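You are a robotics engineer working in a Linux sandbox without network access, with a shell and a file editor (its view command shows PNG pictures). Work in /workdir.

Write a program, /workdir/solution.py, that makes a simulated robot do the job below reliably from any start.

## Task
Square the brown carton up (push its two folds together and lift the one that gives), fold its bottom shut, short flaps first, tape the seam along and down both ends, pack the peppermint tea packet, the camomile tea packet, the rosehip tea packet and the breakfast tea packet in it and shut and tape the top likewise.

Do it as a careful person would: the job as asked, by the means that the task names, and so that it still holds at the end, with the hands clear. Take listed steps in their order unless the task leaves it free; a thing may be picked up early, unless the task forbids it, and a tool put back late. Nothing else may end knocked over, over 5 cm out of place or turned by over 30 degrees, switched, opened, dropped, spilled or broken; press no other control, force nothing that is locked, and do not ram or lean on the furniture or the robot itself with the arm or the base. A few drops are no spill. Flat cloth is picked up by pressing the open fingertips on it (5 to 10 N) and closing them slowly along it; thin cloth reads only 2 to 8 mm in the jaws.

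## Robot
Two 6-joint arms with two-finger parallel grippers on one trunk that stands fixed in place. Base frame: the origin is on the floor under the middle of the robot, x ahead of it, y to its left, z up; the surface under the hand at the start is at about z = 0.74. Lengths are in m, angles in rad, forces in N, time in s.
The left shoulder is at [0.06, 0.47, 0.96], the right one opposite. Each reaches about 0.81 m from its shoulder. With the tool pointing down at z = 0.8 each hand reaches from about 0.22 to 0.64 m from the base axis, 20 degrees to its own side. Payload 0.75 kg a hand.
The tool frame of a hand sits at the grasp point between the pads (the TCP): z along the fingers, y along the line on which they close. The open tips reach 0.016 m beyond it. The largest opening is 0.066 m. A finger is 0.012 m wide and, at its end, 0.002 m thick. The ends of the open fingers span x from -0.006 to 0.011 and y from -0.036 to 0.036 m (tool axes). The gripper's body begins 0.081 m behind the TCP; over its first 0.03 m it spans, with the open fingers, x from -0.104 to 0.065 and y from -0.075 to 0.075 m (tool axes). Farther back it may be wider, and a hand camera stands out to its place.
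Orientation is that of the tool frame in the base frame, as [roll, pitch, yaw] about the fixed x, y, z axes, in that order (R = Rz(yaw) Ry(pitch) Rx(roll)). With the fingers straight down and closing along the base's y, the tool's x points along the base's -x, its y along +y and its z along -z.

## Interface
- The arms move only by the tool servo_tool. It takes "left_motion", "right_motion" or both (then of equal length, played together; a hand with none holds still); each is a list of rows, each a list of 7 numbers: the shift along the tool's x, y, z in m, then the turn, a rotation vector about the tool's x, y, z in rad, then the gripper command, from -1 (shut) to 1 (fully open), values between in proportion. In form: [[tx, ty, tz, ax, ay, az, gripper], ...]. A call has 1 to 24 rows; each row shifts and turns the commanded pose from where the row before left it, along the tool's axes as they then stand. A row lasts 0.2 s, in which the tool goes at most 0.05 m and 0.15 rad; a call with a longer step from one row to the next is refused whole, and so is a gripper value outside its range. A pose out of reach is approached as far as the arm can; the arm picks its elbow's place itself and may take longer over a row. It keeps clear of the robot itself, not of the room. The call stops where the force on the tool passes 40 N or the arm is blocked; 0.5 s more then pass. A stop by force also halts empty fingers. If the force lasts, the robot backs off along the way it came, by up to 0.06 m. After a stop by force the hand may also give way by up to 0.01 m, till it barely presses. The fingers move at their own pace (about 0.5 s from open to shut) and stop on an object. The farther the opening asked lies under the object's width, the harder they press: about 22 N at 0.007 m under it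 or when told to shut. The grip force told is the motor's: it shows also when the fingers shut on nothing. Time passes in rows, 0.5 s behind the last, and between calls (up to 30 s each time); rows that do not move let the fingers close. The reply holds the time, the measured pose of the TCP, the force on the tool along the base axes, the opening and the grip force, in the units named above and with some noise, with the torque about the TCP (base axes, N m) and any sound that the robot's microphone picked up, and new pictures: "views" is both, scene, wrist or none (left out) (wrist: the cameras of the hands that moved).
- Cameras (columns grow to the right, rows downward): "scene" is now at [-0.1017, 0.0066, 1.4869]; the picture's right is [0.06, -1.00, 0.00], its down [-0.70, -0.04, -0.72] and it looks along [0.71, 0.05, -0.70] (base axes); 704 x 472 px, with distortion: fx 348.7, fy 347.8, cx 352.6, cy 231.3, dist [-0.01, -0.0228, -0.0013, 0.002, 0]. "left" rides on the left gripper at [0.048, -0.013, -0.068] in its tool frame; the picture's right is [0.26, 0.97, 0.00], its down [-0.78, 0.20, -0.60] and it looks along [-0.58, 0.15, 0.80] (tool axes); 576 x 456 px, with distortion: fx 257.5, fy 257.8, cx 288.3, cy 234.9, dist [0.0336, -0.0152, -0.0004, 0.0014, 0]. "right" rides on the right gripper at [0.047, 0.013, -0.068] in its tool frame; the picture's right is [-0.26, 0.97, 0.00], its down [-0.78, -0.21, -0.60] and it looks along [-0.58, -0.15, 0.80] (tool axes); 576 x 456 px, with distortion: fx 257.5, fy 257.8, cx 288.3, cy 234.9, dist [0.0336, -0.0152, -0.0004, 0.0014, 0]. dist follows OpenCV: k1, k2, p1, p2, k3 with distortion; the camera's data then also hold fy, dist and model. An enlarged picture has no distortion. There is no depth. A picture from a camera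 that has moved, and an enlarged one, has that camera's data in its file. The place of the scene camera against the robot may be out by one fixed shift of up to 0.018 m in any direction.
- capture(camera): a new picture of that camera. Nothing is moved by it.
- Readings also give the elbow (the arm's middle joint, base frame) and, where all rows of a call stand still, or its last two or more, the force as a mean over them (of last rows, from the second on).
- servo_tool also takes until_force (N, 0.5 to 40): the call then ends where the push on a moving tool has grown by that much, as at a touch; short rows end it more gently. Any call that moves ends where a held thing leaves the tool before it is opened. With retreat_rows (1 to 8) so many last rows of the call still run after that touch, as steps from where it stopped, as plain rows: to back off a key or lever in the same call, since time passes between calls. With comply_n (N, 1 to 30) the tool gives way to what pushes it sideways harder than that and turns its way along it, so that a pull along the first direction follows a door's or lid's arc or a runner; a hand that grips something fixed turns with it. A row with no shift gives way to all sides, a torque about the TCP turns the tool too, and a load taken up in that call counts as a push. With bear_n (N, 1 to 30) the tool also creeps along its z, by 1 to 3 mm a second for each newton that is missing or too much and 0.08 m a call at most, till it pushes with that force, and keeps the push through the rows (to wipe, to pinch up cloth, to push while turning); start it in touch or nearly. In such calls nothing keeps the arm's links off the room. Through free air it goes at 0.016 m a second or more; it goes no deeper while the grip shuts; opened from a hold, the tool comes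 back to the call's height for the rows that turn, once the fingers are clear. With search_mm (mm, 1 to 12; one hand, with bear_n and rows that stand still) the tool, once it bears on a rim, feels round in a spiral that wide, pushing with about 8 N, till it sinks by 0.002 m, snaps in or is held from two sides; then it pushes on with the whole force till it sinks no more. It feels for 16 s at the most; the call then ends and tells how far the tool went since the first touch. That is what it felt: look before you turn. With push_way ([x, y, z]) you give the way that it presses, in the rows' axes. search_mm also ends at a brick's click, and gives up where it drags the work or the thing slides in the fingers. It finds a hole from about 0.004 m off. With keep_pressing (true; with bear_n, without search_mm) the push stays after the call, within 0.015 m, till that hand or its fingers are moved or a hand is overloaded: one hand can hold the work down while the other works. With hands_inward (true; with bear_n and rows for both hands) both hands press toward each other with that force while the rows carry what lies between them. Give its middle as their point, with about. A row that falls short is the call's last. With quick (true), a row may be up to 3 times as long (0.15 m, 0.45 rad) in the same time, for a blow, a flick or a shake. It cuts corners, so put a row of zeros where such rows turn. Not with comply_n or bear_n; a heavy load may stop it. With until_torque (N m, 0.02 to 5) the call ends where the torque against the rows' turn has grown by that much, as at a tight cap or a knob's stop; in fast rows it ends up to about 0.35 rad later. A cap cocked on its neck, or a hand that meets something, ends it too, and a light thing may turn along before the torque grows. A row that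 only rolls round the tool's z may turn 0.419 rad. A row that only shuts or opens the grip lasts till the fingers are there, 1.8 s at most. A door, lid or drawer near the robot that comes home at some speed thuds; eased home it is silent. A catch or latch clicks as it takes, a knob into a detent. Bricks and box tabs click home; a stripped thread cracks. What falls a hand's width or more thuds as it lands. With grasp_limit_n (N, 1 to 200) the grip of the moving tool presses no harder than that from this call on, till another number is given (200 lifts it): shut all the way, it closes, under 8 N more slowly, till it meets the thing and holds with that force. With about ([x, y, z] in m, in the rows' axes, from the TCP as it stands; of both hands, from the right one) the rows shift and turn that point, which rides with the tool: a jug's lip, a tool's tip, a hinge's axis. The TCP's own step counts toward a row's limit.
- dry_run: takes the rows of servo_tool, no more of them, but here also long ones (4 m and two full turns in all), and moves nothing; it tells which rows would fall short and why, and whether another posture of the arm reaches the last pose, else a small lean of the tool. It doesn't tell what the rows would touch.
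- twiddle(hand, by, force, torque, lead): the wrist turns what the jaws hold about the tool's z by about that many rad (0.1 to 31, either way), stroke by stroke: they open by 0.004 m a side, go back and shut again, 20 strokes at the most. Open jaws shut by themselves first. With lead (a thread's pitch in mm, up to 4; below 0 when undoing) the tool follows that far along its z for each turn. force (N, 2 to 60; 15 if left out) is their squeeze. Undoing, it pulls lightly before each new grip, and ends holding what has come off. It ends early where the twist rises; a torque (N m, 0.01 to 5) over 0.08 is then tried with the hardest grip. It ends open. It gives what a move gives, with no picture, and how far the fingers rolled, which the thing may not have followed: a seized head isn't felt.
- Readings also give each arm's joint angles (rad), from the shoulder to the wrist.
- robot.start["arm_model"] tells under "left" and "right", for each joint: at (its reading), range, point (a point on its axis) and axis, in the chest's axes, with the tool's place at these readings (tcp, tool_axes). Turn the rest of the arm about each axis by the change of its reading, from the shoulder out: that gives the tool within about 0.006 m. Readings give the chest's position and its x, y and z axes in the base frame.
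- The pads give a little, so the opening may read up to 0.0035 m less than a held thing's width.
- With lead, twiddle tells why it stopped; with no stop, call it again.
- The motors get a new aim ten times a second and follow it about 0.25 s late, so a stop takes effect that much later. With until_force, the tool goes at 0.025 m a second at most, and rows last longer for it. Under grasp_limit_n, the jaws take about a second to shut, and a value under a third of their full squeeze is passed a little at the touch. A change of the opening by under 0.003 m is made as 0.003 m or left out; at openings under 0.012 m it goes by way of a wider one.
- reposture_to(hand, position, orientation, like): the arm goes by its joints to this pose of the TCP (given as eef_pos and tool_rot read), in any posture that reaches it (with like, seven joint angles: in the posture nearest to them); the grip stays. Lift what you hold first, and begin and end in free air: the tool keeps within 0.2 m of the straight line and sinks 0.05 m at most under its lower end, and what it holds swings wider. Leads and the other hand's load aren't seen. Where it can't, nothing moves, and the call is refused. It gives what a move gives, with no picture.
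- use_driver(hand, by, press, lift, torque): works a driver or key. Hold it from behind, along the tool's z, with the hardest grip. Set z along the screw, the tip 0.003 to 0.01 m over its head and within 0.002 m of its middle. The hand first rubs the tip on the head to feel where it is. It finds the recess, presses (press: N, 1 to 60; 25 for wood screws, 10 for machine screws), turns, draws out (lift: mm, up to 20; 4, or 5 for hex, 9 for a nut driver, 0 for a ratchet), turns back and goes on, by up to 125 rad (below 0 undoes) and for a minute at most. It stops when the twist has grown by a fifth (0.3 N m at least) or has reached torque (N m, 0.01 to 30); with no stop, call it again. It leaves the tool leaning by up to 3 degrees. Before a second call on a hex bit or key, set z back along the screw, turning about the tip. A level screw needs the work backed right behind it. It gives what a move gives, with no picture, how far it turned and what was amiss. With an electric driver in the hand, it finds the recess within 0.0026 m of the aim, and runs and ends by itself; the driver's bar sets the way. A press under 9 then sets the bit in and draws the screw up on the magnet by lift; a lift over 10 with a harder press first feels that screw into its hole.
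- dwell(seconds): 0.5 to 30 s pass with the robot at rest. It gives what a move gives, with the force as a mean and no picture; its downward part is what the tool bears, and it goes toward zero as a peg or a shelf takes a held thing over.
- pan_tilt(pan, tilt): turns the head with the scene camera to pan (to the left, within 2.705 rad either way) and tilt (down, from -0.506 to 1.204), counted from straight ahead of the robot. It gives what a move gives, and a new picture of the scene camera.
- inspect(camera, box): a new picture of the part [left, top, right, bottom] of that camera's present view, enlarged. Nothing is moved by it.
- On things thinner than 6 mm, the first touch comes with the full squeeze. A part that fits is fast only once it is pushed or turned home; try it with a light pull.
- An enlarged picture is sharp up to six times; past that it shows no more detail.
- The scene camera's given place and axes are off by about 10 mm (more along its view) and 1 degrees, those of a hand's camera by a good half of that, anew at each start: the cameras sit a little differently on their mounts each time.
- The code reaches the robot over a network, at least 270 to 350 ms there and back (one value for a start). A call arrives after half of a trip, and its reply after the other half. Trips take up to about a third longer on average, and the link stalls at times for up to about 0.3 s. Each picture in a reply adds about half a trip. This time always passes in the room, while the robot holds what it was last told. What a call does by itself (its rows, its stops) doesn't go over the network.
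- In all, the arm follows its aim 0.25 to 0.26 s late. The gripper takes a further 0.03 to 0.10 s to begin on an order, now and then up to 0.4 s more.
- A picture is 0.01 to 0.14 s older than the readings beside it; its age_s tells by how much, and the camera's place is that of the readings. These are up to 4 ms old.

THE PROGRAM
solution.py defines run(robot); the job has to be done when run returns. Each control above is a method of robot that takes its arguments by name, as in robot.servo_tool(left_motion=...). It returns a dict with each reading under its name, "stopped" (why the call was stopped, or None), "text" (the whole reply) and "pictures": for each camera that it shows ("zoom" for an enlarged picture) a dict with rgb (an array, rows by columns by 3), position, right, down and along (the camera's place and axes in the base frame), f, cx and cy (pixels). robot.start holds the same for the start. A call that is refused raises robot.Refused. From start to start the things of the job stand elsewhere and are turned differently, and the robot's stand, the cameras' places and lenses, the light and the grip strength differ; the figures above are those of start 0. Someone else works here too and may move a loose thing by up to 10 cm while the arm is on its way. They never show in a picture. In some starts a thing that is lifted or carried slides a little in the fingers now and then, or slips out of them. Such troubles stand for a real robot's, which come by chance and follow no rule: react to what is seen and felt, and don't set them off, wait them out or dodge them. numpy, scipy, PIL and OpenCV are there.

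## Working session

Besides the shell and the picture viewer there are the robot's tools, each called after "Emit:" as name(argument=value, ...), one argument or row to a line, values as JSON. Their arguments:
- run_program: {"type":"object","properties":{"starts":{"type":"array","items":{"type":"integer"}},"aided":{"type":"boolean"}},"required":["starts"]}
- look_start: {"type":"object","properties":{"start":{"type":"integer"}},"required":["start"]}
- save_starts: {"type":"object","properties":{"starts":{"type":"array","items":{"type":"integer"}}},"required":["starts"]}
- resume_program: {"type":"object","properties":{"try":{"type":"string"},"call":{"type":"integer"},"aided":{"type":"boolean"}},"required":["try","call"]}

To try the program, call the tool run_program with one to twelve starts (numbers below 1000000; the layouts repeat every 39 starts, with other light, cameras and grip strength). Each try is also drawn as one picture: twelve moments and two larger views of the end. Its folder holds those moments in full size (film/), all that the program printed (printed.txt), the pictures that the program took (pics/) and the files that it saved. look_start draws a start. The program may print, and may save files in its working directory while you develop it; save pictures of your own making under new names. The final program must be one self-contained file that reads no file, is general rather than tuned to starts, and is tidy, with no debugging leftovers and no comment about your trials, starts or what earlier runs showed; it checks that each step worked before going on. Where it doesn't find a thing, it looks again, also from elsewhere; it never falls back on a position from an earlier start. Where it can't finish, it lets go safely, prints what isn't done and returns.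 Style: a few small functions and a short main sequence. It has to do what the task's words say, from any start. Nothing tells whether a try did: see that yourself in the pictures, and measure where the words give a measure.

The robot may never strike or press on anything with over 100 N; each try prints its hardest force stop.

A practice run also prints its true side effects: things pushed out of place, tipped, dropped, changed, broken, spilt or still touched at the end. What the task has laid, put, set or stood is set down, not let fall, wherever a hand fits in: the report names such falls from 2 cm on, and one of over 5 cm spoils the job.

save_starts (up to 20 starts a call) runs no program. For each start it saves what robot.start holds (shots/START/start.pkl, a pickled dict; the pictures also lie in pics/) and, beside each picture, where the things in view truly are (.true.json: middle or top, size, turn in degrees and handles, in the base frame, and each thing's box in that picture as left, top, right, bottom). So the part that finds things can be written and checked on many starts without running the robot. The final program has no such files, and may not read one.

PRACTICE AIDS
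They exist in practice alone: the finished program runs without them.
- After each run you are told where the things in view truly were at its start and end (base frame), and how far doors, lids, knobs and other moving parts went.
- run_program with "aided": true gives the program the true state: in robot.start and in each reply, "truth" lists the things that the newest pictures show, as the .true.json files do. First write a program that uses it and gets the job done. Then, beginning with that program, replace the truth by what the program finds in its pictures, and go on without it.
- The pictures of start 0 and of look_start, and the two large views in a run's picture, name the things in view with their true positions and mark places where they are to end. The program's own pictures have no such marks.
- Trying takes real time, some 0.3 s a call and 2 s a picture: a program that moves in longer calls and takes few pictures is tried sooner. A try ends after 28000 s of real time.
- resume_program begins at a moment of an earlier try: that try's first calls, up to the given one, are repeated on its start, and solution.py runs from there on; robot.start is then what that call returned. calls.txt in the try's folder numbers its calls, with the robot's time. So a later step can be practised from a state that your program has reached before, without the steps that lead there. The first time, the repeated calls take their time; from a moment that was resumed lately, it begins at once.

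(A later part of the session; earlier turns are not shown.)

```bash
cd /workdir && cat src/c_vision.py src/d_things.py
```

```text
# ---------------------------------------------------------------- cameras

HEAD = dict(pan=-0.12, tilt=0.85)
OVERLOOK = np.array([0.7, -0.2, 1.2, 0.0, 1.2, 0.0])
CELL = 0.00125
GRID = np.stack(np.broadcast_arrays(np.arange(0.15, 0.9, CELL), np.arange(-0.9, 0.6, CELL)[:, None], TABLE), -1)
COLOURS = {  # hue, its tolerance, least and greatest saturation
    "card": (31, 8, 0.22, 0.6), "tape": (29, 9, 0.58, 1), "red": (3, 11, 0.2, 1),
    "yellow": (51, 11, 0.3, 1), "green": (130, 30, 0.11, 1), "blue": (217, 14, 0.2, 1)}

# A thing as found: the variant and figures of its shape, its middle, and points at which its colour showed.
Sighting = namedtuple("Sighting", "variant figures middle marks")


def given_place(picture):
    return pose(picture["position"], Rotation.from_matrix(np.c_[picture["right"], picture["down"], picture["along"]]).as_matrix())


def hits(camera, rays, height=TABLE):
    """Where rays, given in a camera's axes, meet a level plane."""
    rays = rays @ camera[:3, :3].T
    return camera[:3, 3] + rays * (height - camera[2, 3]) / rays[..., 2:]


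def grown(mask, pixels):
    return cv2.dilate(mask.astype(np.uint8), np.ones((2 * pixels + 1, 2 * pixels + 1))) > 0


class View:
    """A picture with its camera's true place, its colours balanced on the table's grey."""

    def __init__(self, picture, place, grey):
        self.place, self.rgb = place, (picture["rgb"] / grey).astype(np.float32)
        self.lens = np.array([[picture["f"], 0, picture["cx"]], [0, picture.get("fy", picture["f"]), picture["cy"]], [0, 0, 1]])
        self.distortion = np.array(picture.get("dist", np.zeros(5)), float)
        self.hue, self.saturation, self.value = cv2.split(cv2.cvtColor(cv2.GaussianBlur(self.rgb, (0, 0), 0.7), cv2.COLOR_RGB2HSV))
        self.plain = (self.saturation < 0.2) & (self.value > 0.55)

    def pixels(self, points):
        x, y, z = np.moveaxis(apply(inv(self.place), points), -1, 0)
        x, y = x / np.maximum(z, 0.004), y / np.maximum(z, 0.004)
        (k1, k2, p1, p2, _), r2 = self.distortion, np.minimum(x * x + y * y, 2.5)
        swell = 1 + k1 * r2 + k2 * r2 * r2 + 2 * (p1 * y + p2 * x)
        return np.stack([x * swell + p2 * r2, y * swell + p1 * r2], -1) * self.lens.diagonal()[:2] + self.lens[:2, 2]

    def from_above(self, image):
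        return cv2.remap(image.astype(np.float32), self.pixels(GRID).astype(np.float32), None, cv2.INTER_LINEAR)

    def coloured(self, colour):
        hue, tolerance, least, most = COLOURS[colour]
        return ((np.abs((self.hue - hue + 180) % 360 - 180) < tolerance) & (self.value > 0.2)
                & (self.saturation > least) & (self.saturation <= most))

    def rays(self, pixels):
        rays = cv2.undistortPoints(np.array(pixels, float).reshape(-1, 1, 2), self.lens, self.distortion)[:, 0]
        return np.c_[rays, np.ones(len(rays))]

    def share(self, mask, points):
        """The share of the points that fall on a mask."""
        return cv2.remap(mask.astype(np.float32), self.pixels(points)[None].astype(np.float32), None, cv2.INTER_NEAREST).mean()

    def patch(self, colour, height, allowed, least):
        """The place and filled outline of the largest patch of a colour, of at least that area, at an allowed place."""
        mask = cv2.morphologyEx(self.coloured(colour).astype(np.uint8), cv2.MORPH_CLOSE, np.ones((3, 3)))
        outlines, _ = cv2.findContours(cv2.medianBlur(mask, 3), cv2.RETR_EXTERNAL, cv2.CHAIN_APPROX_NONE)
        for outline in sorted(outlines, key=cv2.contourArea, reverse=True)[:20]:
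            filled = cv2.drawContours(0 * mask, [outline], 0, 1, cv2.FILLED)
            place, hull = hits(self.place, self.rays(cv2.findNonZero(filled).mean(0))[0], height), cv2.convexHull(outline)
            depth = apply(inv(self.place), place)[2]
            if depth > 0 and allowed(place) and cv2.contourArea(hull) * (depth / self.lens[0, 0]) ** 2 > least:
                return place, cv2.fillConvexPoly(filled, hull, 1) > 0
        raise Trouble(f"nothing {colour} is in sight")

    def outline(self, solids):
        mask = np.zeros(self.plain.shape, np.uint8)
        for points in solids:
            cv2.fillConvexPoly(mask, cv2.convexHull((self.pixels(points) * 16).astype(np.int32)), 1, shift=4)
        return mask

    def fit(self, mask, shape, guesses, steps, variants=(None,)):
        """The variant and the figures with which a shape covers most of the mask and least of the bare background."""
        votes = cv2.GaussianBlur(np.where(mask, mask, -0.05 - 0.95 * self.plain).astype(np.float32), (0, 0), 1.5)

        def cost(figures, variant):
            outline = self.outline(shape(variant, *figures))
            return -cv2.mean(votes, outline)[0] * cv2.countNonZero(outline)

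        def improved(figures, variant, size):
            simplex = figures + size * np.vstack([np.zeros(len(steps)), np.diag(steps)])
            return minimize(cost, figures, (variant,), "Nelder-Mead", options=dict(initial_simplex=simplex, maxfev=25 * len(steps))).x, variant

        for size in (1, -0.5, 0.2):
            starts = sorted(product(guesses, variants), key=lambda start: cost(*start))[:3]
            figures, variant = min((improved(*start, size) for start in starts), key=lambda result: cost(*result))
            guesses = [figures]
        return variant, figures

    def sight(self, mask, shape, *search):
        """Fit a shape, and see that it agrees with the picture and lies within it."""
        variant, figures = self.fit(mask, shape, *search)
        solids, mask = shape(variant, *figures), mask > 0
        inside, middle = self.outline(solids) > 0, np.vstack(solids).min(0) / 2 + np.vstack(solids).max(0) / 2
        marks = np.argwhere(inside & ~grown(~mask | self.plain, 1))[:, ::-1]
        require(len(marks) and inside.sum() == inside[1:-1, 1:-1].sum() and mask[inside].mean() > 0.45
                and (self.plain & ~mask)[inside].mean() < 0.13 and mask[grown(inside, 8) & ~grown(inside, 3)].mean() < 0.33,
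                "a thing does not show in its shape")
        marks = apply(self.place, self.rays(marks[::1 + len(marks) // 2000]) * apply(inv(self.place), middle)[2])
        return Sighting(variant, figures, middle, marks)


class Eyes:
    """The three cameras."""

    def __init__(self, rig):
        self.rig, self.scene, self.table = rig, rig.reply["pictures"]["scene"], None
        self.greys = {name: np.full(3, 128.0) for name in ("scene", "left", "right")}
        self.mounts = [inv(arm.nominal(rig.readings(arm))) @ given_place(rig.reply["pictures"][arm.name]) for arm in rig.arms]
        self.assume(np.zeros(42))

    def assume(self, errors):
        """Take on errors: of the scene camera's place and, for each arm, of its joints, camera and shoulder."""
        self.correction = from_six(errors[:6])
        for arm, mount, (offsets, camera, shoulder) in zip(self.rig.arms, self.mounts, errors[6:].reshape(2, 3, 6)):
            arm.joints, arm.offsets = arm.joints - arm.offsets + offsets, offsets.copy()
            arm.mount, arm.base = mount @ from_six(camera), arm.shoulder @ from_six(shoulder)

    def of_scene(self, picture):
        return View(picture, given_place(picture) @ self.correction, self.greys["scene"])

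    def of_hand(self, arm, picture, readings):
        return View(picture, arm.tool(readings + arm.offsets) @ arm.mount, self.greys[arm.name])

    def turn_head(self, pan=0.0):
        self.scene = self.rig.call("pan_tilt", pan=HEAD["pan"] + pan, tilt=HEAD["tilt"])["pictures"]["scene"]
        return self.of_scene(self.scene)

    def zoom(self, place, half):
        """An enlarged picture of the scene, reaching that far to either side of a place."""
        whole, size = self.of_scene(self.scene), np.array(self.scene["rgb"].shape[1::-1])
        reach = size * min(0.5, half * self.scene["f"] / apply(inv(whole.place), place)[2] / size[0])
        middle = np.clip(whole.pixels(place), reach, size - reach)
        box = [int(edge) for edge in (*(middle - reach), *(middle + reach))]
        return self.of_scene(self.rig.call("inspect", camera="scene", box=box)["pictures"]["zoom"])

    def hand(self, arm):
        picture = self.rig.call("capture", camera=arm.name)["pictures"][arm.name]
        return self.of_hand(arm, picture, self.rig.readings(arm))

    def wide_views(self):
        """Views of the whole table: by the head from three directions, then by each resting hand."""
        yield self.turn_head()
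        views = [self.turn_head(pan) for pan in (0.45, -0.45, 0)]
        yield from views[:2]
        for arm in self.rig.arms:
            if np.allclose(arm.joints, REST):
                self.rig.sweep({arm: OVERLOOK})
                view = self.hand(arm)
                self.rig.rest(arm)
                yield view


# ---------------------------------------------------------------- calibration on the table's speckles

LOOKOUTS = np.array([[-0.1, 0.4, 2.3, 1.6, 1.6, -1.7], [0.8, 0.5, 1.0, -0.4, 1.6, -2.2], [-0.1, -0.1, 2.3, 0.2, 0.6, -1.0],
                     [1.1, -0.1, 2.4, -0.8, 0.6, -0.9], [0.8, 0.1, 2.1, 0.6, 0.5, 0.8], [0.1, 0.7, 1.4, 1.3, 1.7, 1.9],
                     [0.1, -0.5, 2.1, 0.4, 1.1, 2.3], [0.9, 0.3, 2.0, -0.8, 1.2, 1.5]])


def speckles(view):
    """The table's fine pattern as seen from above, and where it shows."""
    rays, rgb = apply(inv(view.place), GRID), view.from_above(view.rgb)
    light, smooth = np.log(rgb.mean(2) + 0.04), cv2.blur(rgb, (5, 5))
    pattern = cv2.GaussianBlur(light, (0, 0), 1) - cv2.GaussianBlur(light, (0, 0), 4)
    unfit = ((np.abs(pattern) > 0.09) | (light < -0.65) | (smooth.min(2) < 0.7 * smooth.max(2))
             | (rays[..., 2] < 0.55 * np.linalg.norm(rays, axis=2)) | (rays[..., 2] > 0.002 * view.lens[0, 0]))
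    shown = 1 - grown(unfit, 5).astype(np.float32)
    pattern *= shown
    return pattern / np.sqrt(np.abs(cv2.blur(pattern ** 2, (41, 41))) / (cv2.blur(shown, (41, 41)) + 1e-3) + 1e-7), shown


def table_grey(views):
    central = (np.abs(GRID - (0.47, -0.15, TABLE)) < (0.12, 0.45, 1)).all(2)
    colours = np.vstack([view.from_above(view.rgb)[central][::7] for view in views])
    colours = colours[colours.min(1) > np.maximum(0.7 * colours.max(1), 0.35)]
    require(len(colours), "a camera does not show the table")
    return np.median(colours, axis=0)


def match_speckles(view, chart, reach, size=28):
    """Pairs of table places: where this view shows a patch of speckles, and where the chart does."""
    (pattern, shown), pairs = speckles(view), []
    for i, j in product(range(reach, len(chart) - size - reach, 18), range(reach, len(chart.T) - size - reach, 18)):
        if shown[i:i + size, j:j + size].mean() < 0.8:
            continue
        likeness = cv2.matchTemplate(chart[i - reach:i + size + reach, j - reach:j + size + reach], pattern[i:i + size, j:j + size], cv2.TM_CCORR)
        _, peak, _, (x, y) = cv2.minMaxLoc(likeness)
        if peak > 0.3 * size ** 2 and 0 < min(x, y) and max(x, y) < 2 * reach:
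            fine = [(a - c) / (2 * (a + c - 2 * b)) for a, b, c in (likeness[y, x - 1:x + 2], likeness[y - 1:y + 2, x])]
            here = GRID[i:i + size, j:j + size].mean((0, 1))
            pairs.append([here, here + CELL * np.array([x + fine[0] - reach, y + fine[1] - reach, 0])])
    if len(pairs) < 8:
        return []
    _, agree = cv2.estimateAffinePartial2D(*(np.array(pairs)[:, k, :2] * 1000 for k in (0, 1)), ransacReprojThreshold=5)
    return np.array(pairs)[agree.ravel() > 0]


def adjust(eyes, sightings, errors):
    """Find the errors of the cameras' and shoulders' places and of the joint readings under which all pictures agree."""
    spread = np.r_[np.repeat([0.012, 0.02], 3), np.tile(np.r_[0.03, 0.01, 0.01, np.repeat([0.06, 0.005, 0.01, 0.005, 0.008], 3)], 2)]

    def misses(errors):
        eyes.assume(errors)
        scene = given_place(eyes.scene) @ eyes.correction
        return [(hits(arm.tool(readings + arm.offsets) @ arm.mount, hand_rays) - hits(scene, scene_rays))[:, :2]
                for arm, readings, hand_rays, scene_rays in sightings]

    def residuals(errors):
        return np.r_[np.arcsinh(np.concatenate(misses(errors)).ravel() / 0.002) * 0.6, errors / spread]

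    errors = least_squares(residuals, errors, x_scale=spread, max_nfev=25).x
    return errors, [np.median(np.linalg.norm(miss, axis=1)) for miss in misses(errors)]


def calibrate(rig, eyes):
    """Let the hands' cameras find, from many postures, the speckles that the scene camera sees; these outline the table."""
    rig.reset(*rig.arms)
    eyes.greys["scene"] *= table_grey([eyes.turn_head()])
    zooms = [eyes.zoom(np.array([x, y, TABLE]), 0.27) for x in (0.35, 0.62) for y in (0.28, -0.1, -0.5)]
    shots, errors = [], np.zeros(42)
    for joints in LOOKOUTS:
        rig.sweep({arm: joints + arm.offsets for arm in rig.arms}, views="wrist")
        shots += [(arm, rig.reply["pictures"][arm.name], rig.readings(arm)) for arm in rig.arms]
    for arm in rig.arms:
        eyes.greys[arm.name] *= table_grey([eyes.of_hand(*shot) for shot in shots if shot[0] is arm])
    for reach in (72, 16, 5):
        patterns, shown = zip(*map(speckles, zooms))
        chart, sightings = sum(patterns) / np.maximum(sum(shown), 1), []
        for arm, picture, readings in shots:
            view = eyes.of_hand(arm, picture, readings)
            pairs = match_speckles(view, chart, reach)
            if len(pairs) >= 8:
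                pairs = pairs[::1 + len(pairs) // 60]
                sightings.append((arm, readings, apply(inv(view.place), pairs[:, 0]), apply(inv(zooms[0].place), pairs[:, 1])))
        require(len(sightings) >= 4, "the cameras do not make out the table")
        errors, misses = adjust(eyes, sightings, errors)
        for view in zooms:
            view.place = given_place(eyes.scene) @ eyes.correction
    require(np.sum(np.less(misses, 0.003)) >= 10, "the cameras and the arms do not agree")
    matched = np.vstack([hits(zooms[0].place, rays)[:, :2] for *_, rays in sightings]).astype(np.float32)
    eyes.table = cv2.convexHull(matched[(np.linalg.norm(matched - matched[:, None], axis=2) < 0.04).sum(1) > 4])
    rig.rest()


# ---------------------------------------------------------------- the things and their shapes

LENGTH, WIDTH, FLAP = 0.1115, 0.076, 0.076    # half the carton's length and width; the depth of a flap
ON_FLAPS, UPRIGHT = 0.908, 0.836              # height of the upper hinges, standing on open flaps or on the bottom
OPENINGS = 2, 14, 26, 38, 50, 62, 72, 82
FLAP_STATES = (0, 0, 0, 0), (40, 0, 40, 0), (88, 20, 88, 0), (88, 45, 88, 0), (88, 45, 88, 45), (90, 90, 90, 90)
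PACKETS = {"peppermint tea": "green", "camomile tea": "yellow", "rosehip tea": "red", "breakfast tea": "blue"}
PACKET = np.array([0.042, 0.024, 0.019])      # half sizes
GUN_LEVEL, PINCH = TABLE + 0.029, np.array([-0.045, -0.0165, -0.01])
ROLL, ROLLER, HANDLE = shift(0.0375, 0.0075), shift(0.1415, -0.0505), shift(-0.0885, -0.0165)
LEAD = ROLLER @ turn(Z, -30) @ shift(-0.02)     # the tape between the roll and the roller


def standing(x, y, yaw, z=TABLE):
    return shift(x, y, z) @ turn(Z, yaw)


def block(T, half):
    return apply(T, np.array(list(product((-1, 1), repeat=3))) * half)


def carton_shape(B, depth, shear=0, flaps=(0, 0, 0, 0)):
    """The walls and the upper flaps. B lies level with the upper hinges, its x along the seam."""
    across = WIDTH * heading(90 - shear)
    rim = np.array([a * LENGTH * X + b * across for a, b in ((1, -1), (1, 1), (-1, 1), (-1, -1))]) * [1.01, 1.015, 1]
    solids = [np.r_[rim, rim - depth * Z]]
    for k, angle in enumerate(flaps):
        ends = rim[[k, k - 3]] + 0.004 * (k % 2) * Z
        solids.append(np.r_[ends, ends - FLAP * lean(heading(90 * k), angle)])
    return [apply(B, points) for points in solids]


def lying(flat, angle):
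    """The frame B, bottom flaps foremost, of a carton that lies on its front wall and is opened by an angle."""
    return flat @ shift(0, -0.044, 0.002) @ turn(X, 90) @ pose(WIDTH * heading(angle))


def gun_shape(G):
    roll = [0.055 * heading(angle) + z * Z for angle in range(0, 360, 15) for z in (-0.026, 0.026)]
    return [apply(G @ ROLL, roll), block(G @ HANDLE, (0.065, 0.011, 0.017))]


def gap(points, T, half):
    """The distance from a block to the nearest of the points."""
    return np.linalg.norm(np.maximum(np.abs(apply(inv(T), points)) - half, 0), axis=1).min()


class Bench(Eyes):
    """Finds the things on the table, and keeps the places where they are worked on."""

    def __init__(self, rig):
        super().__init__(rig)
        self.seen, self.packed = {}, []
        self.flat_place = self.station = self.packing_place = self.gun_place = self.depth = None

    def on_table(self, place):
        """How far a place lies within the table's edges."""
        return 0.025 + cv2.pointPolygonTest(self.table, (float(place[0]), float(place[1])), True)

    def seek(self, name, sight, half):
        """Find a thing in a close view of its last place or, failing that, of where a wide view shows it."""
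        def attempt(view):
            try:
                return sight(view)
            except Trouble:
                return None

        for view in chain([None], self.wide_views()):
            rough = attempt(view) if view else self.seen.get(name)
            found = rough and (attempt(self.zoom(rough.middle, half)) or (view and rough))
            if found:
                self.seen[name] = found
                return found.variant, found.figures
        raise Trouble(f"the {name} is nowhere to be seen")

    def expect(self, name, T):
        self.seen[name] = self.seen[name]._replace(middle=T[:3, 3])

    def confirm(self, name):
        """See that a thing has not been moved since it was found."""
        _, _, middle, marks = self.seen[name]
        view = self.zoom(middle, 0.04 + np.ptp(marks, axis=0).max())
        require(view.share(view.plain, marks) < 0.04, f"the {name} has been moved")

    def lying_carton(self, skew=24, openings=OPENINGS):
        """The pose of the carton's front wall on the table, and the angle by which the carton is opened."""
        def sight(view):
            def front_wall(angle, x, y, yaw):
                middle = WIDTH * heading(angle)
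                return standing(*hits(view.place, apply(inv(view.place), (x, y, TABLE)), TABLE + middle[1])[:2], yaw) @ shift(-middle[0])

            def shape(angle, *figures):
                return carton_shape(lying(front_wall(angle, *figures), angle), ON_FLAPS - TABLE, 90 - angle)

            place, _ = view.patch("card", TABLE, lambda place: self.on_table(place) > -0.02, 0.02)
            guesses = [(*place[:2], yaw - 90) for yaw in range(-skew, skew + 1, 8)]
            found = view.sight(view.coloured("card"), shape, guesses, (0.012, 0.012, 5), openings)
            flat = front_wall(found.variant, *found.figures)
            dark = view.value < 0.8 * cv2.medianBlur(np.clip(view.value * 128, 0, 255).astype(np.uint8), 21) / 128
            slots = [view.share(dark, apply(flat, list(product(u + np.arange(-6, 7) * 0.001, np.linspace(-0.1, 0.1, 40), [0.009]))))
                     for u in (2 * WIDTH - LENGTH, LENGTH)]
            return found._replace(figures=flat @ standing(2 * WIDTH, 0, 180, 0) if found.variant == 2 and slots[1] > slots[0] else flat)

        return self.seek("carton", sight, 0.33)[::-1]

    def carton(self, height):
        """The frame B of the standing carton, and the angles of its upper flaps as far as its outline tells."""
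        def shape(flaps, x, y, yaw, shear):
            return carton_shape(standing(x, y, yaw, height), height - TABLE, shear * (height == ON_FLAPS and not flaps[1]), flaps)

        def sight(view):
            place, _ = view.patch("card", height - 0.04, lambda place: self.on_table(place) > -0.02, 0.02)
            guesses = [(*place[:2], yaw, 0) for yaw in range(-105, 75, 15)]
            return view.sight(view.coloured("card") | view.coloured("tape"), shape, guesses, (0.015, 0.015, 8, 4), FLAP_STATES)

        flaps, (x, y, yaw, _) = self.seek("carton", sight, 0.32)
        return standing(x, y, yaw, height), flaps

    def packet(self, name):
        def shape(_, x, y, yaw):
            return [block(standing(x, y, yaw, TABLE + PACKET[2] + 0.004), PACKET - 0.004 * Z)]

        def sight(view):
            place, mask = view.patch(PACKETS[name], TABLE + 0.03, lambda place: place[1] > -0.24 and self.on_table(place) > -0.07, 0.0006)
            glare = view.plain & grown(view.value > 1.22, 1)
            return view.sight(np.maximum(mask, 0.3 * glare), shape, [(*place[:2], yaw) for yaw in range(0, 180, 15)], (0.008, 0.008, 10))

        self.seek(name, sight, 0.12)
        return self.last_packet(name)

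    def last_packet(self, name):
        return standing(*self.seen[name].figures, TABLE + PACKET[2])

    def gun(self):
        def shape(_, x, y, yaw):
            return gun_shape(standing(x, y, yaw, GUN_LEVEL))

        def sight(view):
            place, _ = view.patch("red", TABLE + 0.05, lambda place: place[1] < -0.24 and self.on_table(place) > -0.1, 0.001)
            guesses = [(*(standing(*place[:2], yaw) @ inv(part))[:2, 3], yaw) for yaw in range(-180, 180, 12) for part in (ROLL, HANDLE)]
            return view.sight(view.coloured("red") | view.coloured("tape"), shape, guesses, (0.008, 0.008, 6))

        return standing(*self.seek("tape gun", sight, 0.24)[1], GUN_LEVEL)

    def held_gun(self, expected):
        """The pose of the gun, held with its nose down, after it has settled between the fingers."""
        def slipped(along, across, droop):
            return expected @ shift(along, 0, across) @ turned_about(ROLL[:3, 3], Y, droop)

        def shape(_, *figures):
            return gun_shape(slipped(*figures)) + [block(slipped(*figures) @ LEAD, (0.03, 0.008, 0.024))]

        view = self.zoom(expected[:3, 3], 0.27)
        return slipped(*view.sight(view.coloured("red") | view.coloured("tape"), shape, [(0, 0, 0)], (0.006, 0.006, 4)).figures)
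```

```bash
cd /workdir && sed -n 1,270p src/e_steps.py
```

```text
# ---------------------------------------------------------------- making room

FLAT = np.array([LENGTH + WIDTH, 0.124, 0.007])           # half sizes of the flat carton
BOX = np.array([LENGTH, WIDTH, UPRIGHT + 0.08 - TABLE])   # and of the open one, from the table up
HAND = np.array([*product((-0.02, 0.02), np.linspace(-0.075, 0.075, 7), (-0.088, -0.113)),        # rail
                 *product((-0.11, -0.085, -0.06), (-0.024, 0.024), (-0.109, -0.15)),              # camera mount
                 *product((0.063,), (-0.024, 0.024), (-0.085, -0.106)),                           # camera
                 *product((-0.02, 0.02), (-0.052, 0.052), (-0.045,))])                            # finger roots
FINGERS = np.array(list(product((-0.008, 0.008), (-0.032, 0.032), (0,))))
JAWS_WIDE, JAWS_HOLD = opening(0.062), opening(0.03)


def survey(rig, bench):
    """Choose the places of work, clear of the table's edge and of the tape gun."""
    edge = next(x for x in np.arange(0.2, 0.4, 0.005) if bench.on_table((x, -0.1)) > 0 or x > 0.335)
    x = max(0.385, edge + 0.095)
    right_fold = max(np.vstack(gun_shape(bench.gun()))[:, 1].max() + 0.15, -0.45)
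    bench.flat_place = standing(x + 0.005, right_fold + LENGTH + 2 * WIDTH, -90)
    bench.station = standing(x, -0.12, -35)
    bench.packing_place = standing(x, 0.7 * (x - 0.385), 0)
    bench.depth = x + 0.15


def hand_fits(T, packets, others=()):
    return (all(gap(apply(T, FINGERS), P, PACKET) > 0.005 and gap(apply(T, HAND), P, PACKET) > 0.01 for P in packets)
            and all(gap(apply(T, HAND), *other) > 0.012 for other in (*others, (shift(-0.3), (0.49, 1, 0.835))))
            and apply(T, HAND)[:, 2].min() > TABLE + 0.015)


def packet_grips(P, leans=(0,), rolls=(0,), turns=(-1,), reaches=(0.027,)):
    """Hand poses on a packet; by default upright ones near either end, with the camera mount beyond that end."""
    return [P @ turn(Z, end) @ shift(-reach, 0, 0.004 - abs(roll) / 6000) @ turn(X, roll) @ pointing((0, 0, 0), lean(X, degrees), way * Y)
            for roll, degrees, reach, way, end in product(rolls, leans, reaches, turns, (0, 180))]


def fetching(arm, bench, P, packets):
    """Ways to pick up a packet such that it can be lowered into the carton."""
    def raised(T):
        return pose((*(0.85 * T[:2, 3] + 0.15 * arm.base[:2, 3]), 0.985), T[:3, :3])

    return [[Goal(shift(z=0.09) @ T, JAWS_WIDE), Goal(T, JAWS_HOLD), shift(z=0.06) @ T, raised(T)]
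            for T in packet_grips(P) if hand_fits(T, packets, [(bench.packing_place, BOX)])]


def lies_well(rig, bench, P, packets, zones, margin):
    points = apply(P, list(product(np.linspace(-1, 1, 5), (-1, 0, 1), (-1,))) * PACKET)
    return (all(gap(points, *zone) > margin for zone in (*zones, (bench.packing_place, BOX + 0.01)))
            and rig.left.choose(fetching(rig.left, bench, P, packets)))


def free_spots(rig, bench, P, packets, zones):
    """Places where a packet is out of the way and easy to pick up, the nearest first."""
    spots = [standing(*spot, P[2, 3]) for spot in product(np.arange(0.26, 0.6, 0.015), np.arange(0.1, 0.5, 0.015), range(-180, 180, 45))]
    for S in sorted(spots, key=lambda S: np.linalg.norm((S - P)[:2, 3]) + 0.03 * np.linalg.norm((S - P)[:2, 0]) - 0.5 * S[1, 3]):
        points = apply(S, list(product(np.linspace(-1, 1, 5), (-1, 0, 1), (0,))) * PACKET)
        if (points[:, 0].max() < bench.depth and all(gap(points, other, PACKET) > 0.022 for other in packets)
                and min(map(bench.on_table, points)) > 0.012 and lies_well(rig, bench, S, packets, zones, 0.012)):
            yield S


def moving(rig, bench, P, packets, zones):
    """A way to carry a packet to a free spot, if there is one."""
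    arm, up = rig.left, shift(z=0.055)
    grips = [T for T in packet_grips(P, (0, 25, 42), (0, 12, -12, 24, -24), (1, -1), (0, 0.025))
             if hand_fits(T, packets) and arm.choose([[T @ shift(z=-0.1), T, up @ T]])][:8]
    for S in free_spots(rig, bench, P, packets, zones) if grips else ():
        ends = [(T, S @ inv(P) @ T) for T in grips if hand_fits(S @ inv(P) @ T, packets)]
        chosen = arm.choose([Goal(T @ shift(z=-0.1), JAWS_WIDE), Goal(T, JAWS_HOLD), up @ T, up @ E, shift(z=0.012) @ E,
                             Goal(E, JAWS_WIDE), E @ shift(z=-0.1)] for T, E in ends)
        if chosen:
            return chosen[0]
    return None


def pick_packet(rig, bench, name, ways):
    """Grip and lift a packet by one of the ways, and return the rest of that way."""
    path = rig.approach({rig.left: ways})
    bench.confirm(name)
    rig.move(path, slice(1), tolerance=0.009)
    rig.left.load = (0.3, np.zeros(3))
    rig.move(path, slice(1, 2))
    require(rig.width(rig.left) > 0.034, f"the {name} is not in the hand")
    return path[rig.left][2:]


def make_room(rig, bench, zones=()):
    """Move aside the packets that lie in one of the zones or cannot be packed from where they lie."""
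    packets = {name: bench.packet(name) for name in PACKETS if name not in bench.packed}
    for name in 2 * sorted(packets, key=lambda name: -packets[name][1, 3]):
        P, others = packets[name], [packets[other] for other in packets if other != name]
        way = not lies_well(rig, bench, P, others, zones, 0.003) and moving(rig, bench, P, others, zones)
        if way:
            rig.go(rig.left, *pick_packet(rig, bench, name, [way]))
            rig.left.load = EMPTY
            rig.rest(rig.left)
            bench.expect(name, way[-2].pose)
            packets[name] = bench.packet(name)


# ---------------------------------------------------------------- squaring the carton up

def apart(A, B):
    """The distance and the angle between two poses on the table."""
    return np.linalg.norm((A - B)[:2, 3]), abs(yaw_of(inv(A) @ B))


def dragging(arm, way, along, force):
    """Ways for a hand to press on the flat carton and take it through some poses."""
    out = unit((apply(way[0], along * X) + apply(way[-1], along * X) - 2 * arm.base[:3, 3]) * (1, 1, 0))
    for degrees in (0, 22, 42):
        T = inv(way[0]) @ pointing(apply(way[0], (along, 0, 0.011)), lean(out, degrees), np.cross(Z, out))
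        yield [Goal(shift(z=0.03) @ way[0] @ T @ shift(z=-0.06), SHUT), shift(z=0.008) @ way[0] @ T,
               *(Goal(F @ T, push=-force * Z) for F in way), shift(z=0.008) @ way[-1] @ T, shift(z=0.03) @ way[-1] @ T @ shift(z=-0.06)]


def lay_ready(rig, bench):
    """Slide the flat carton to where both hands get at its folds."""
    goal, middle = bench.flat_place, shift(WIDTH)
    zones = [(goal @ shift(-0.1), (0.065, FLAT[1], 0.1)), (goal @ shift(-0.1), (0.16, 0.04, 0.1)), (bench.station, BOX + 0.025)]
    for _ in range(5):
        flat, _ = bench.lying_carton(88, OPENINGS[:1])
        distance, skew = apart(flat @ middle, goal @ middle)
        turning = [between(flat @ middle, goal @ middle, part) @ inv(middle) for part in np.linspace(0, min(1, 50 / (skew + 1)), 4)]
        make_room(rig, bench, zones + [(F @ middle, FLAT + 0.012) for F in turning[1:]])
        if distance < 0.018 and skew < 7:
            return flat
        plans = {rig.left: list(dragging(rig.left, turning, -0.07, 6)), rig.right: list(dragging(rig.right, turning, 0.19, 6))}
        if skew < 4 or not all(arm.choose(ways) for arm, ways in plans.items()):
            plans = {rig.right: dragging(rig.right, [flat, pose((goal @ middle - flat @ middle)[:3, 3]) @ flat], 0.08, 6)}
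        paths = rig.approach(plans)
        bench.confirm("carton")
        rig.move(paths, tolerance=0.03)
        rig.rest(*paths)
    raise Trouble("the flat carton does not slide into place")


GAUGE = 0.0095   # the opening at which, with one fingertip on the table, the other meets the middle of the right fold


def at_fold(flat, side, way, angle=2.0, out=-0.0015, up=0.0):
    """A fingertip against the left (side 1) or right (side -1) fold of the lying carton, which is opened by an angle."""
    fold = shift(-LENGTH, 0, 0.001) if side > 0 else shift(LENGTH, 0, 0.002) @ turn(Y, -angle) @ shift(2 * WIDTH)
    return flat @ pointing(fold[:3, 3] + (-side * out, 0, up), lean(side * X, 40), way * Z) @ shift(y=-way * (side < 0) * GAUGE / 2)


def square_up(rig, bench):
    """Push the two folds together and lift the one that gives, so far over that the carton springs back square."""
    left, right = rig.arms
    flat, angle = bench.lying_carton()
    if angle < 20 and apart(flat, bench.flat_place)[0] > 0.03:
        flat = lay_ready(rig, bench)
    flat = flat @ shift(0.008)
    arc = [(angle, 8), *((a, force) for a, force in ((12, 8), (13, 20), (32, 14), (45, 10), (60, 10), (72, 9), (84, 8)) if a > angle)]
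    over = (96, 8), (110, 6), (124, 4), (137, 3)
    paths = rig.approach({arm: [[Goal(at_fold(flat, arm.side, way, angle, 0.03, 0.09), grip), *(at_fold(flat, arm.side, way, a) for a, _ in (*arc, *over))]
                                for way in (1, -1)] for arm, grip in ((left, SHUT), (right, opening(GAUGE)))})
    bench.confirm("carton")

    def at(arm, *place):
        return at_fold(flat, arm.side, np.sign(paths[arm][0].pose[2, 1]), *place)

    def lifting(angle, force):
        return Goal(at(right, angle), push=(flat @ turn(Y, -angle))[:3, :3] @ (-force, 0, min(angle / 40, 1.2)))

    def bracing(angle, force):
        return Goal(at(left), push=-lifting(angle, force).push * (1, 1, 0) - 3 * Z)

    rig.move({left: [at(left, 0, 0.018, 0.01), at(left, 0, 0.018, 0.001), bracing(angle, 5)],
              right: [at(right, angle, 0, 0.01), *2 * [Goal(at(right, angle), push=-3 * Z * (angle < 5))]]})
    for stage in arc:
        rig.move({left: [bracing(*stage)], right: [lifting(*stage)]}, tolerance=0.03)
        slack = (rig.miss(right) - rig.miss(left)) @ unit((right.goal - left.goal)[:3, 3])
        require(slack > -0.014, "the finger has slipped off the fold")
        if slack > 0.009:
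            rig.move({left: [bracing(angle, 8)], right: [lifting(angle, 8)]})
            raise Trouble("the fold does not give")
    rig.go(left, at(left, 0, 0.015, 0.008), at(left, 0, 0.06, 0.1))
    rig.rest(left)
    rig.go(right, *(lifting(*stage) for stage in over), tolerance=0.03)
    rig.go(right, *(lifting(a, 3) for a in (120, 100, 86)), at(right, 86, 0.02, 0.1))
    rig.rest(right)
    bench.expect("carton", shift(z=WIDTH) @ flat)
    require(bench.lying_carton()[1] > 70, "the carton has not stayed square")


def stand_up(rig, bench):
    """Take the squared carton by its upper wall, and stand it on its top flaps."""
    arm = rig.right
    flat, angle = bench.lying_carton()
    B, v = lying(flat, angle), flat[:3, 1]
    wall = apply(B, WIDTH * heading(angle) - 0.005 * Z)

    def ways():
        for way in (-1, 1):
            T, before = pointing(wall, v, way * Z), pointing(wall - 0.1 * v, lean(v, 68), way * Z)
            E = shift(z=ON_FLAPS - TABLE) @ bench.station @ turn(Z, 180) @ inv(B) @ T
            yield [Goal(shift(z=0.1) @ before, opening(0.045)), before, Goal(T, SHUT), shift(z=0.088) @ T,
                   pointing(E[:3, 3] + (0.09, 0, 0.08), -Z, way * v), shift(z=0.06) @ E, shift(z=0.012) @ E,
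                   Goal(E, opening(0.026)), shift(z=0.15) @ E]

    path = rig.approach({arm: ways()})
    rig.move(path, slice(1))
    bench.confirm("carton")
    rig.move(path, slice(1, 2))
    arm.load = (0.9, 0.04 * Z)
    rig.move(path, slice(2, -3))
    require(rig.width(arm) > 0.001, "the carton is not in the hand")
    rig.move(path, slice(-3, None))
    arm.load = EMPTY
    rig.rest(arm)
    bench.expect("carton", shift(z=0.12) @ bench.station)


def bring_to(rig, bench, place, height):
    """Take the open carton by a long wall to a place, unless it stands there."""
    arm, goal = rig.right, shift(z=height - TABLE) @ place
    for _ in range(3):
        B, _ = bench.carton(height)
        if np.all(np.less(apart(B, goal), (0.016, 6))):
            return B
        grips = [pointing((0, -WIDTH, -0.009), -Z, way * Y) for way in (1, -1)]
        path = rig.approach({arm: [[Goal(shift(z=0.15) @ B @ T, opening(0.03)), Goal(B @ T, SHUT), shift(z=0.01) @ B @ T,
                                    shift(z=0.01) @ goal @ T, Goal(shift(z=0.002) @ goal @ T, opening(0.026)), shift(z=0.15) @ goal @ T]
                                   for T in grips]})
        bench.confirm("carton")
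        rig.move(path)
        rig.rest(arm)
        bench.expect("carton", shift(z=-0.03) @ goal)
    raise Trouble("the carton does not come to its place")


# ---------------------------------------------------------------- folding the flaps

SHORT_FORCE, LONG_FORCE = 2.6, 3.95   # N at the free edge that bend a flap


def hinge(B, side, along=0.0):
    """The frame on a flap's hinge, its x inward. The side is the direction of that wall from the middle, in degrees."""
    return B @ turn(Z, side + 180) @ (shift(-WIDTH, along, 0.004) if side % 180 else shift(-LENGTH, along))


def laid_over(degrees, way):
    """Shut fingers, leaning toward x, that lie on the origin with their flat side: a fingertip pressed hard digs into card."""
    return pointing((0, 0, 0), lean(X, degrees), way * Z) @ shift(0, way * 0.0095, 0.016)


def on_edge(H, skew, way, angle, force=0.0, up=0.0):
    """Shut fingers laid over a flap's free edge, bearing mostly downward so that the carton neither slides nor tips."""
    sine, cosine = np.sin(np.radians(angle)), np.cos(np.radians(angle))
    down = force / max(sine, 1 / 3)
    inward = max(0, force * min(1, angle / 10) - down * sine) / max(cosine, 0.5)
    T = H @ shift(FLAP * sine, 0, FLAP * cosine + up) @ turn(Z, skew) @ laid_over(70 - angle / 10, way)
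    return Goal(T, SHUT, inward * H[:3, 0] - down * Z)


def on_face(H, axes, radius, angle, force=0.0, up=0.0):
    """Fingertips on the outer face of a flap."""
    return Goal(pose(apply(H @ turn(Y, angle), (-0.003, 0, radius)) + up * Z, axes[:3, :3]), push=-force * Z)


def folding(H, skew, way, force, start, end):
    return ([on_edge(H, skew, way, start, up=up) for up in (0.07, 0.01)]
            + [on_edge(H, skew, way, angle, force) for angle in (start, *(a for a in (10, 20, 35, 55, 72) if start < a < end), end)])


def releasing(H, skew, way):
    return [on_edge(H, skew, way, angle, up=up) for angle, up in ((60, 0), (42, 0.003), (28, 0.03), (28, 0.08))]


def bend_short_flap(rig, bench, height, side):
```

```bash
cd /workdir && sed -n 270,520p src/e_steps.py
```

```text
def bend_short_flap(rig, bench, height, side):
    """Bend a short flap in, so that it springs back only halfway."""
    arm, B = rig.left if side else rig.right, bring_to(rig, bench, bench.station, height)
    options = [(hinge(B, side, skew / 1000), skew, way) for skew in ((0, -20) if side else (-25, -35)) for way in (1, -1)]
    path = rig.approach({arm: [folding(*option, SHORT_FORCE, 0, 78) + releasing(*option) for option in options]})
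    bench.confirm("carton")
    rig.move(path, slice(-4))
    rig.move(path, slice(-4, None))
    rig.rest(arm)


def hold_short_flaps(rig, bench, B):
    """Press both short flaps level, and wedge the open right hand between their edges."""
    left, right = rig.arms
    far, near = hinge(B, 0, 0.035), hinge(B, 180)
    stages = (20, 0, 0.08), (20, 0, 0.03), (35, 0, 0.002), (55, 0.4, 0), (75, 0.9, 0), (90, 1, 0), (98, 1, 0)

    def with_one_finger(way):
        goals = [on_face(far, B @ pointing(Z, -Z, way * X), 0.068, angle, 2.9 * share, up) for angle, share, up in stages]
        return [Goal(goal.pose @ shift(y=-0.034 * way), OPEN, goal.push) for goal in goals]

    def with_both(way):
        return [on_face(near, B @ pointing(Z, lean(X, 55), way * Z), 0.045, min(angle, 94), 4.4 * share, up)._replace(grip=SHUT)
                for angle, share, up in stages]

    paths = rig.approach({right: map(with_one_finger, (-1, 1)), left: map(with_both, (1, -1))})
    bench.confirm("carton")
    rig.move(paths, tolerance=0.012)
    wedge = pose(apply(B, (0, -0.035, -0.01)), right.goal[:3, :3])
    rig.go(right, Goal(wedge, push=-3 * B[:3, 0] - 3 * Z), Goal(wedge, push=-4 * Z), speed=0.03)
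    rig.go(left, shift(z=0.015) @ left.goal, shift(z=0.06) @ left.goal @ shift(z=-0.13))


def shut(rig, bench, height):
    """Fold the long flaps onto the short ones, which must stay level meanwhile, and leave the left hand holding them."""
    left, right = rig.arms
    B, flaps = bench.carton(height)
    first, second = hinge(B, 90, -0.085), hinge(B, 270, -0.05)

    def first_flap(skew, way):
        axes = on_edge(first, skew, way, 89).pose
        return (folding(first, skew, way, LONG_FORCE, flaps[1], 78) + releasing(first, skew, way)[:-1]
                + [on_face(first, axes, 0.05, *stage) for stage in ((20, 0, 0.03), (40, 0, 0.003), (55, 2.5), (75, 5), (90, 10), (90, 0, 0.02))]
                + [on_edge(first, skew, way, 89, up=0.015), on_edge(first, skew, way, 89, 11)])

    if flaps[1] < 30:
        hold_short_flaps(rig, bench, B)
    path = rig.approach({left: [first_flap(skew, way) for skew in (30, 42) for way in (-1, 1)]})
    rig.move(path, slice(-11), tolerance=0.012)
    rig.move(path, slice(-11, -3), tolerance=0.012)
    if flaps[1] < 30:
        rig.go(right, shift(z=0.12) @ right.goal, pose(0.15 * Z - 0.07 * B[:3, 1]) @ right.goal)
    rig.move(rig.approach({right: [folding(second, skew, way, LONG_FORCE, flaps[3], 89) + [on_edge(second, skew, way, 89, 11)]
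                                   for skew in (0, 20, -20) for way in (-1, 1)]}), tolerance=0.012)
    rig.move(path, slice(-3, None), tolerance=0.012)
    rig.go(right, shift(z=0.015) @ right.goal, shift(z=0.04) @ right.goal @ shift(z=-0.1))
    rig.rest(right)


# ---------------------------------------------------------------- taping

GUN_WEIGHT, GUN_MIDDLE = 4.4, np.array([0.0265, 0, 0])

# The roller's way up one end, along the seam and down the other end, where tilting the gun brings the blade on.
# For each surface: the direction into it; then place along and above, tilt, twist in the grip, push ahead and down.
STRIP = ((X, ((-0.14, 0.06, -8), (-0.137, -0.066, -8), (-0.1253, -0.066, -6), (-0.1253, -0.066, -3, 5, 4.5, 0),
              (-0.1253, -0.047, -3, 5, 4.5, -1), (-0.1253, -0.009, -3, 5, 4.5, -1), (-0.13, -0.005, -3, 2), (-0.13, 0.026, 0, 1))),
         (-Z, ((-0.102, 0.026, 5), (-0.102, 0.012, 5, 0, 0, 6), (-0.03, 0.012, 10, 0, 1.5, 7))),
         (-Z, ((0.103, 0.012, 25, 0, 1.5, 7), (0.103, 0.024, 30))),
         (-X, ((0.135, 0.024, 58), (0.135, -0.012, 58, -2), (0.1253, -0.012, 57, -2), (0.1253, -0.012, 55, -6, -4.5, 1.5),
               (0.1253, -0.028, 55, -6, -4.5, 2.5), (0.1253, -0.066, 55, -6, -4.5, 2.5), (0.1253, -0.06, 33, -4, -2, 0),
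               (0.15, -0.03, 35), (0.15, 0.04, 20), (0, 0.07, 0))))


def rolling(B, into, along, above, tilt, twist=0, ahead=0, down=0):
    seam = B @ shift(0, 0.016, 0.0065) @ turn(Z, 180)
    T = (seam @ shift(along, 0, above) @ turn(np.cross(Y, into), 4) @ pose(axes=np.c_[-Z, -X, Y]) @ turn(Z, tilt)
         @ turned_about(apply(inv(ROLLER), PINCH), Z, -twist))
    return Goal(T, push=ahead * seam[:3, 0] - down * Z)


def on_handle(degrees, along=-0.034, depth=0.022):
    return pointing((along, HANDLE[1, 3], -depth), lean(X, degrees), -Y)


def hovers(T):
    """Poses above a grip on the gun, the later ones with the nose higher."""
    return [shift(z=0.09) @ T @ turn(Y, degrees) for degrees in (10, 20, 30, 0)]


def take_gun(rig, bench):
    arm = rig.right
    bench.gun_place = bench.gun()
    T = bench.gun_place @ on_handle(38)
    path = rig.approach({arm: [[Goal(above, opening(0.043)), Goal(T, SHUT), above] for above in hovers(T)]})
    bench.confirm("tape gun")
    rig.move(path, slice(1), tolerance=0.01)
    held = inv(on_handle(49, -0.038, 0.019))
    arm.load = (GUN_WEIGHT, apply(held, GUN_MIDDLE))
    rig.move(path, slice(1, 2))
    require(0.018 < rig.width(arm) < 0.026, "the tape gun is not in the hand")
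    arm.frame, arm.load = TIPS @ held @ ROLLER, (GUN_WEIGHT, apply(inv(ROLLER), GUN_MIDDLE))


def return_gun(rig, bench):
    arm, level = rig.right, bench.gun_place @ ROLLER @ inv(rig.right.frame) @ TIPS
    arm.frame, arm.load = TIPS, (GUN_WEIGHT, apply(inv(level) @ bench.gun_place, GUN_MIDDLE))
    T = shift(z=-0.002) @ level @ turn(Y, -9)
    rig.move(rig.approach({arm: [[above, shift(z=0.006) @ T] for above in hovers(T)]}), tolerance=0.025)
    arm.load = EMPTY
    rig.go(arm, Goal(T, opening(0.043)), tolerance=0.025)
    rig.go(arm, arm.choose([T, above] for above in hovers(T))[0][-1])
    rig.rest(arm)


def tape(rig, bench, height):
    left, right = rig.arms
    B, _ = bench.carton(height)
    persist(rig, [right], take_gun, rig, bench)
    parts = [[rolling(B, into, *row) for row in rows] for into, rows in STRIP]
    aside = shift(-0.03, -0.15, 0.02)
    rig.approach({right: [[aside @ parts[0][0].pose, *chain(*parts)]]})
    roller = rig.where(right)
    right.frame = right.frame @ inv(roller) @ bench.held_gun(roller @ inv(ROLLER)) @ ROLLER
    bench.confirm("carton")
    pins = [hinge(B, 90, -0.035) @ turn(Z, skew) @ laid_over(76, np.sign(left.goal[2, 1])) for skew in (30, 45)]
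    pinning = left.onward([shift(z=0.02) @ left.goal, shift(z=0.02) @ T, Goal(T, push=-12 * Z),
                           shift(-0.01, 0.01, 0.02) @ T, shift(-0.04, 0.07, 0.1) @ T] for T in pins)
    stuck = []
    for k, part in enumerate(parts):
        if k == 2:
            rig.go(left, *pinning[:3])
        rips = rig.rips
        rig.go(right, *part, speed=0.03, tolerance=0.025)
        stuck.append(rig.rips > rips)
    rig.go(right, aside @ right.goal)
    rig.go(left, *pinning[3:])
    rig.rest(left)
    return_gun(rig, bench)
    require(all(stuck), "the tape did not run off the roll")


# ---------------------------------------------------------------- turning over and packing

def clasping(side, way, C, roll, slope, out, force=0.0, up=0.0):
    """Open fingertips against a long wall. C lies on the axis through both hands."""
    T = shift(0, side * (WIDTH + 0.002 + out), up) @ turn(X, side * slope) @ turn(Y, roll) @ pointing((0, 0, 0), -side * Y, way * X)
    return Goal(C @ T, opening(0.06), -side * force * C[:3, 1])


def turning_over(side, way, start, end, roll):
    high, above = (pose((*C[:2, 3], 0.945), C[:3, :3]) for C in (start, end))
    stages = [(start, 0, 35, 0.06, 0, 0.1), (start, 0, 35, 0.02), (start, 0, 35, 0.003), (start, 0, 35, 0.003, 6), (high, 0, 25, 0.002, 6),
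              *((above, part, 0, 0, 6) for part in np.linspace(0, roll, 5)), (above, roll, 25, 0.002, 6),
              (end, roll, 35, 0.003, 6), (end, roll, 35, 0.003), (end, roll, 35, 0.03), (end, roll, 35, 0.06, 0, 0.14)]
    return [clasping(side, way, *stage) for stage in stages]


def turn_over(rig, bench):
    """Clasp the carton between both hands and turn it onto its taped bottom."""
    B, _ = bench.carton(ON_FLAPS)
    for along, roll in product((0, 0.025, 0.05, 0.072), (180, -180)):
        start, end = B @ shift(-along, 0, -0.076), bench.packing_place @ shift(along, 0, 0.082)
        plans = {arm: [turning_over(arm.side, way, start, end, roll) for way in (1, -1)] for arm in rig.arms}
        if all(arm.choose(ways) for arm, ways in plans.items()):
            break
    paths = rig.approach(plans)
    bench.confirm("carton")
    rig.move(paths, slice(3))
    rig.move(paths, slice(3, -4), speed=0.08)
    rig.move(paths, slice(-4, None))
    rig.rest()
    bench.expect("carton", shift(z=0.09) @ bench.packing_place)


# Along the carton, for each packet: where it is lowered, how far it pushes the earlier ones, and where it is let go.
SLOTS = (0.026, 0.026, 0.026), (-0.033, 0.033, -0.028), (0.024, -0.033, -0.031), (0.022, 0.022, 0.022)


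def in_carton(B, along, height):
    return B @ shift(along, -0.035, height - UPRIGHT) @ turn(Y, -250 * along) @ pointing((0, 0, 0), lean(-Y, 22), X)


def pack(rig, bench, name):
    arm, (enter, push, leave) = rig.left, SLOTS[len(bench.packed)]
    B = bring_to(rig, bench, bench.packing_place, UPRIGHT)
    others = [bench.last_packet(other) for other in PACKETS if other not in (name, *bench.packed)]
    rig.go(arm, *pick_packet(rig, bench, name, fetching(arm, bench, bench.packet(name), others)))
    path = rig.approach({arm: [[in_carton(B, enter, 0.99), in_carton(B, enter, 0.85), in_carton(B, enter, 0.8), in_carton(B, push, 0.8),
                                in_carton(B, leave, 0.8), Goal(in_carton(B, leave, 0.795), opening(0.057)), in_carton(B, leave, 0.85),
                                in_carton(B, 0, 0.99)]]})
    require(rig.width(arm) > 0.034, f"the {name} has slipped out")
    bench.confirm("carton")
    rig.move(path, slice(2), tolerance=0.012)
    rig.move(path, slice(2, None))
    arm.load = EMPTY
    bench.hand(arm)
    rig.rest(arm)
    bench.packed.append(name)


# ---------------------------------------------------------------- the job

def let_go(rig, arms):
    """Set down what the hands carry, and draw them back."""
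    for arm in arms:
        arm.frame = TIPS
        while arm.load[0] and rig.miss(arm)[2] < 0.006 and arm.goal[2, 3] > TABLE + 0.02:
            rig.go(arm, shift(z=-0.012) @ arm.goal, tolerance=1)
        arm.load = EMPTY
        if not np.allclose(arm.joints, REST, atol=0.1):
            rig.go(arm, Goal(arm.goal, opening(rig.width(arm) + 0.012)), arm.goal @ shift(z=-0.11), tolerance=1)
    rig.reset(*arms)


def persist(rig, arms, step, *arguments):
    """Try a step up to four times."""
    for tries_left in (3, 2, 1, 0):
        try:
            return step(*arguments)
        except Trouble as trouble:
            print(f"{step.__name__.replace('_', ' ')}: {trouble}")
            let_go(rig, arms)
            if not tries_left:
                raise


def seal(rig, bench, height):
    shut(rig, bench, height)
    tape(rig, bench, height)


STEPS = [("square the carton up", [(calibrate,), (survey,), (lay_ready,), (square_up,), (stand_up,)]),
         ("shut and tape the bottom", [(bend_short_flap, ON_FLAPS, 0), (bend_short_flap, ON_FLAPS, 180), (seal, ON_FLAPS)]),
         ("pack the tea", [(make_room,), (turn_over,), *((pack, name) for name in PACKETS)]),
         ("shut and tape the top", [(bend_short_flap, UPRIGHT, 0), (bend_short_flap, UPRIGHT, 180), (seal, UPRIGHT)])]


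def run(robot):
    rig = Rig(robot)
    bench = Bench(rig)
    for k, (_, steps) in enumerate(STEPS):
        try:
            for step, *arguments in steps:
                persist(rig, rig.arms, step, rig, bench, *arguments)
        except Trouble as trouble:
            print(f"Not done: {'; '.join(what for what, _ in STEPS[k:])} ({trouble}).")
            return
    print("The carton is packed and taped.")
```

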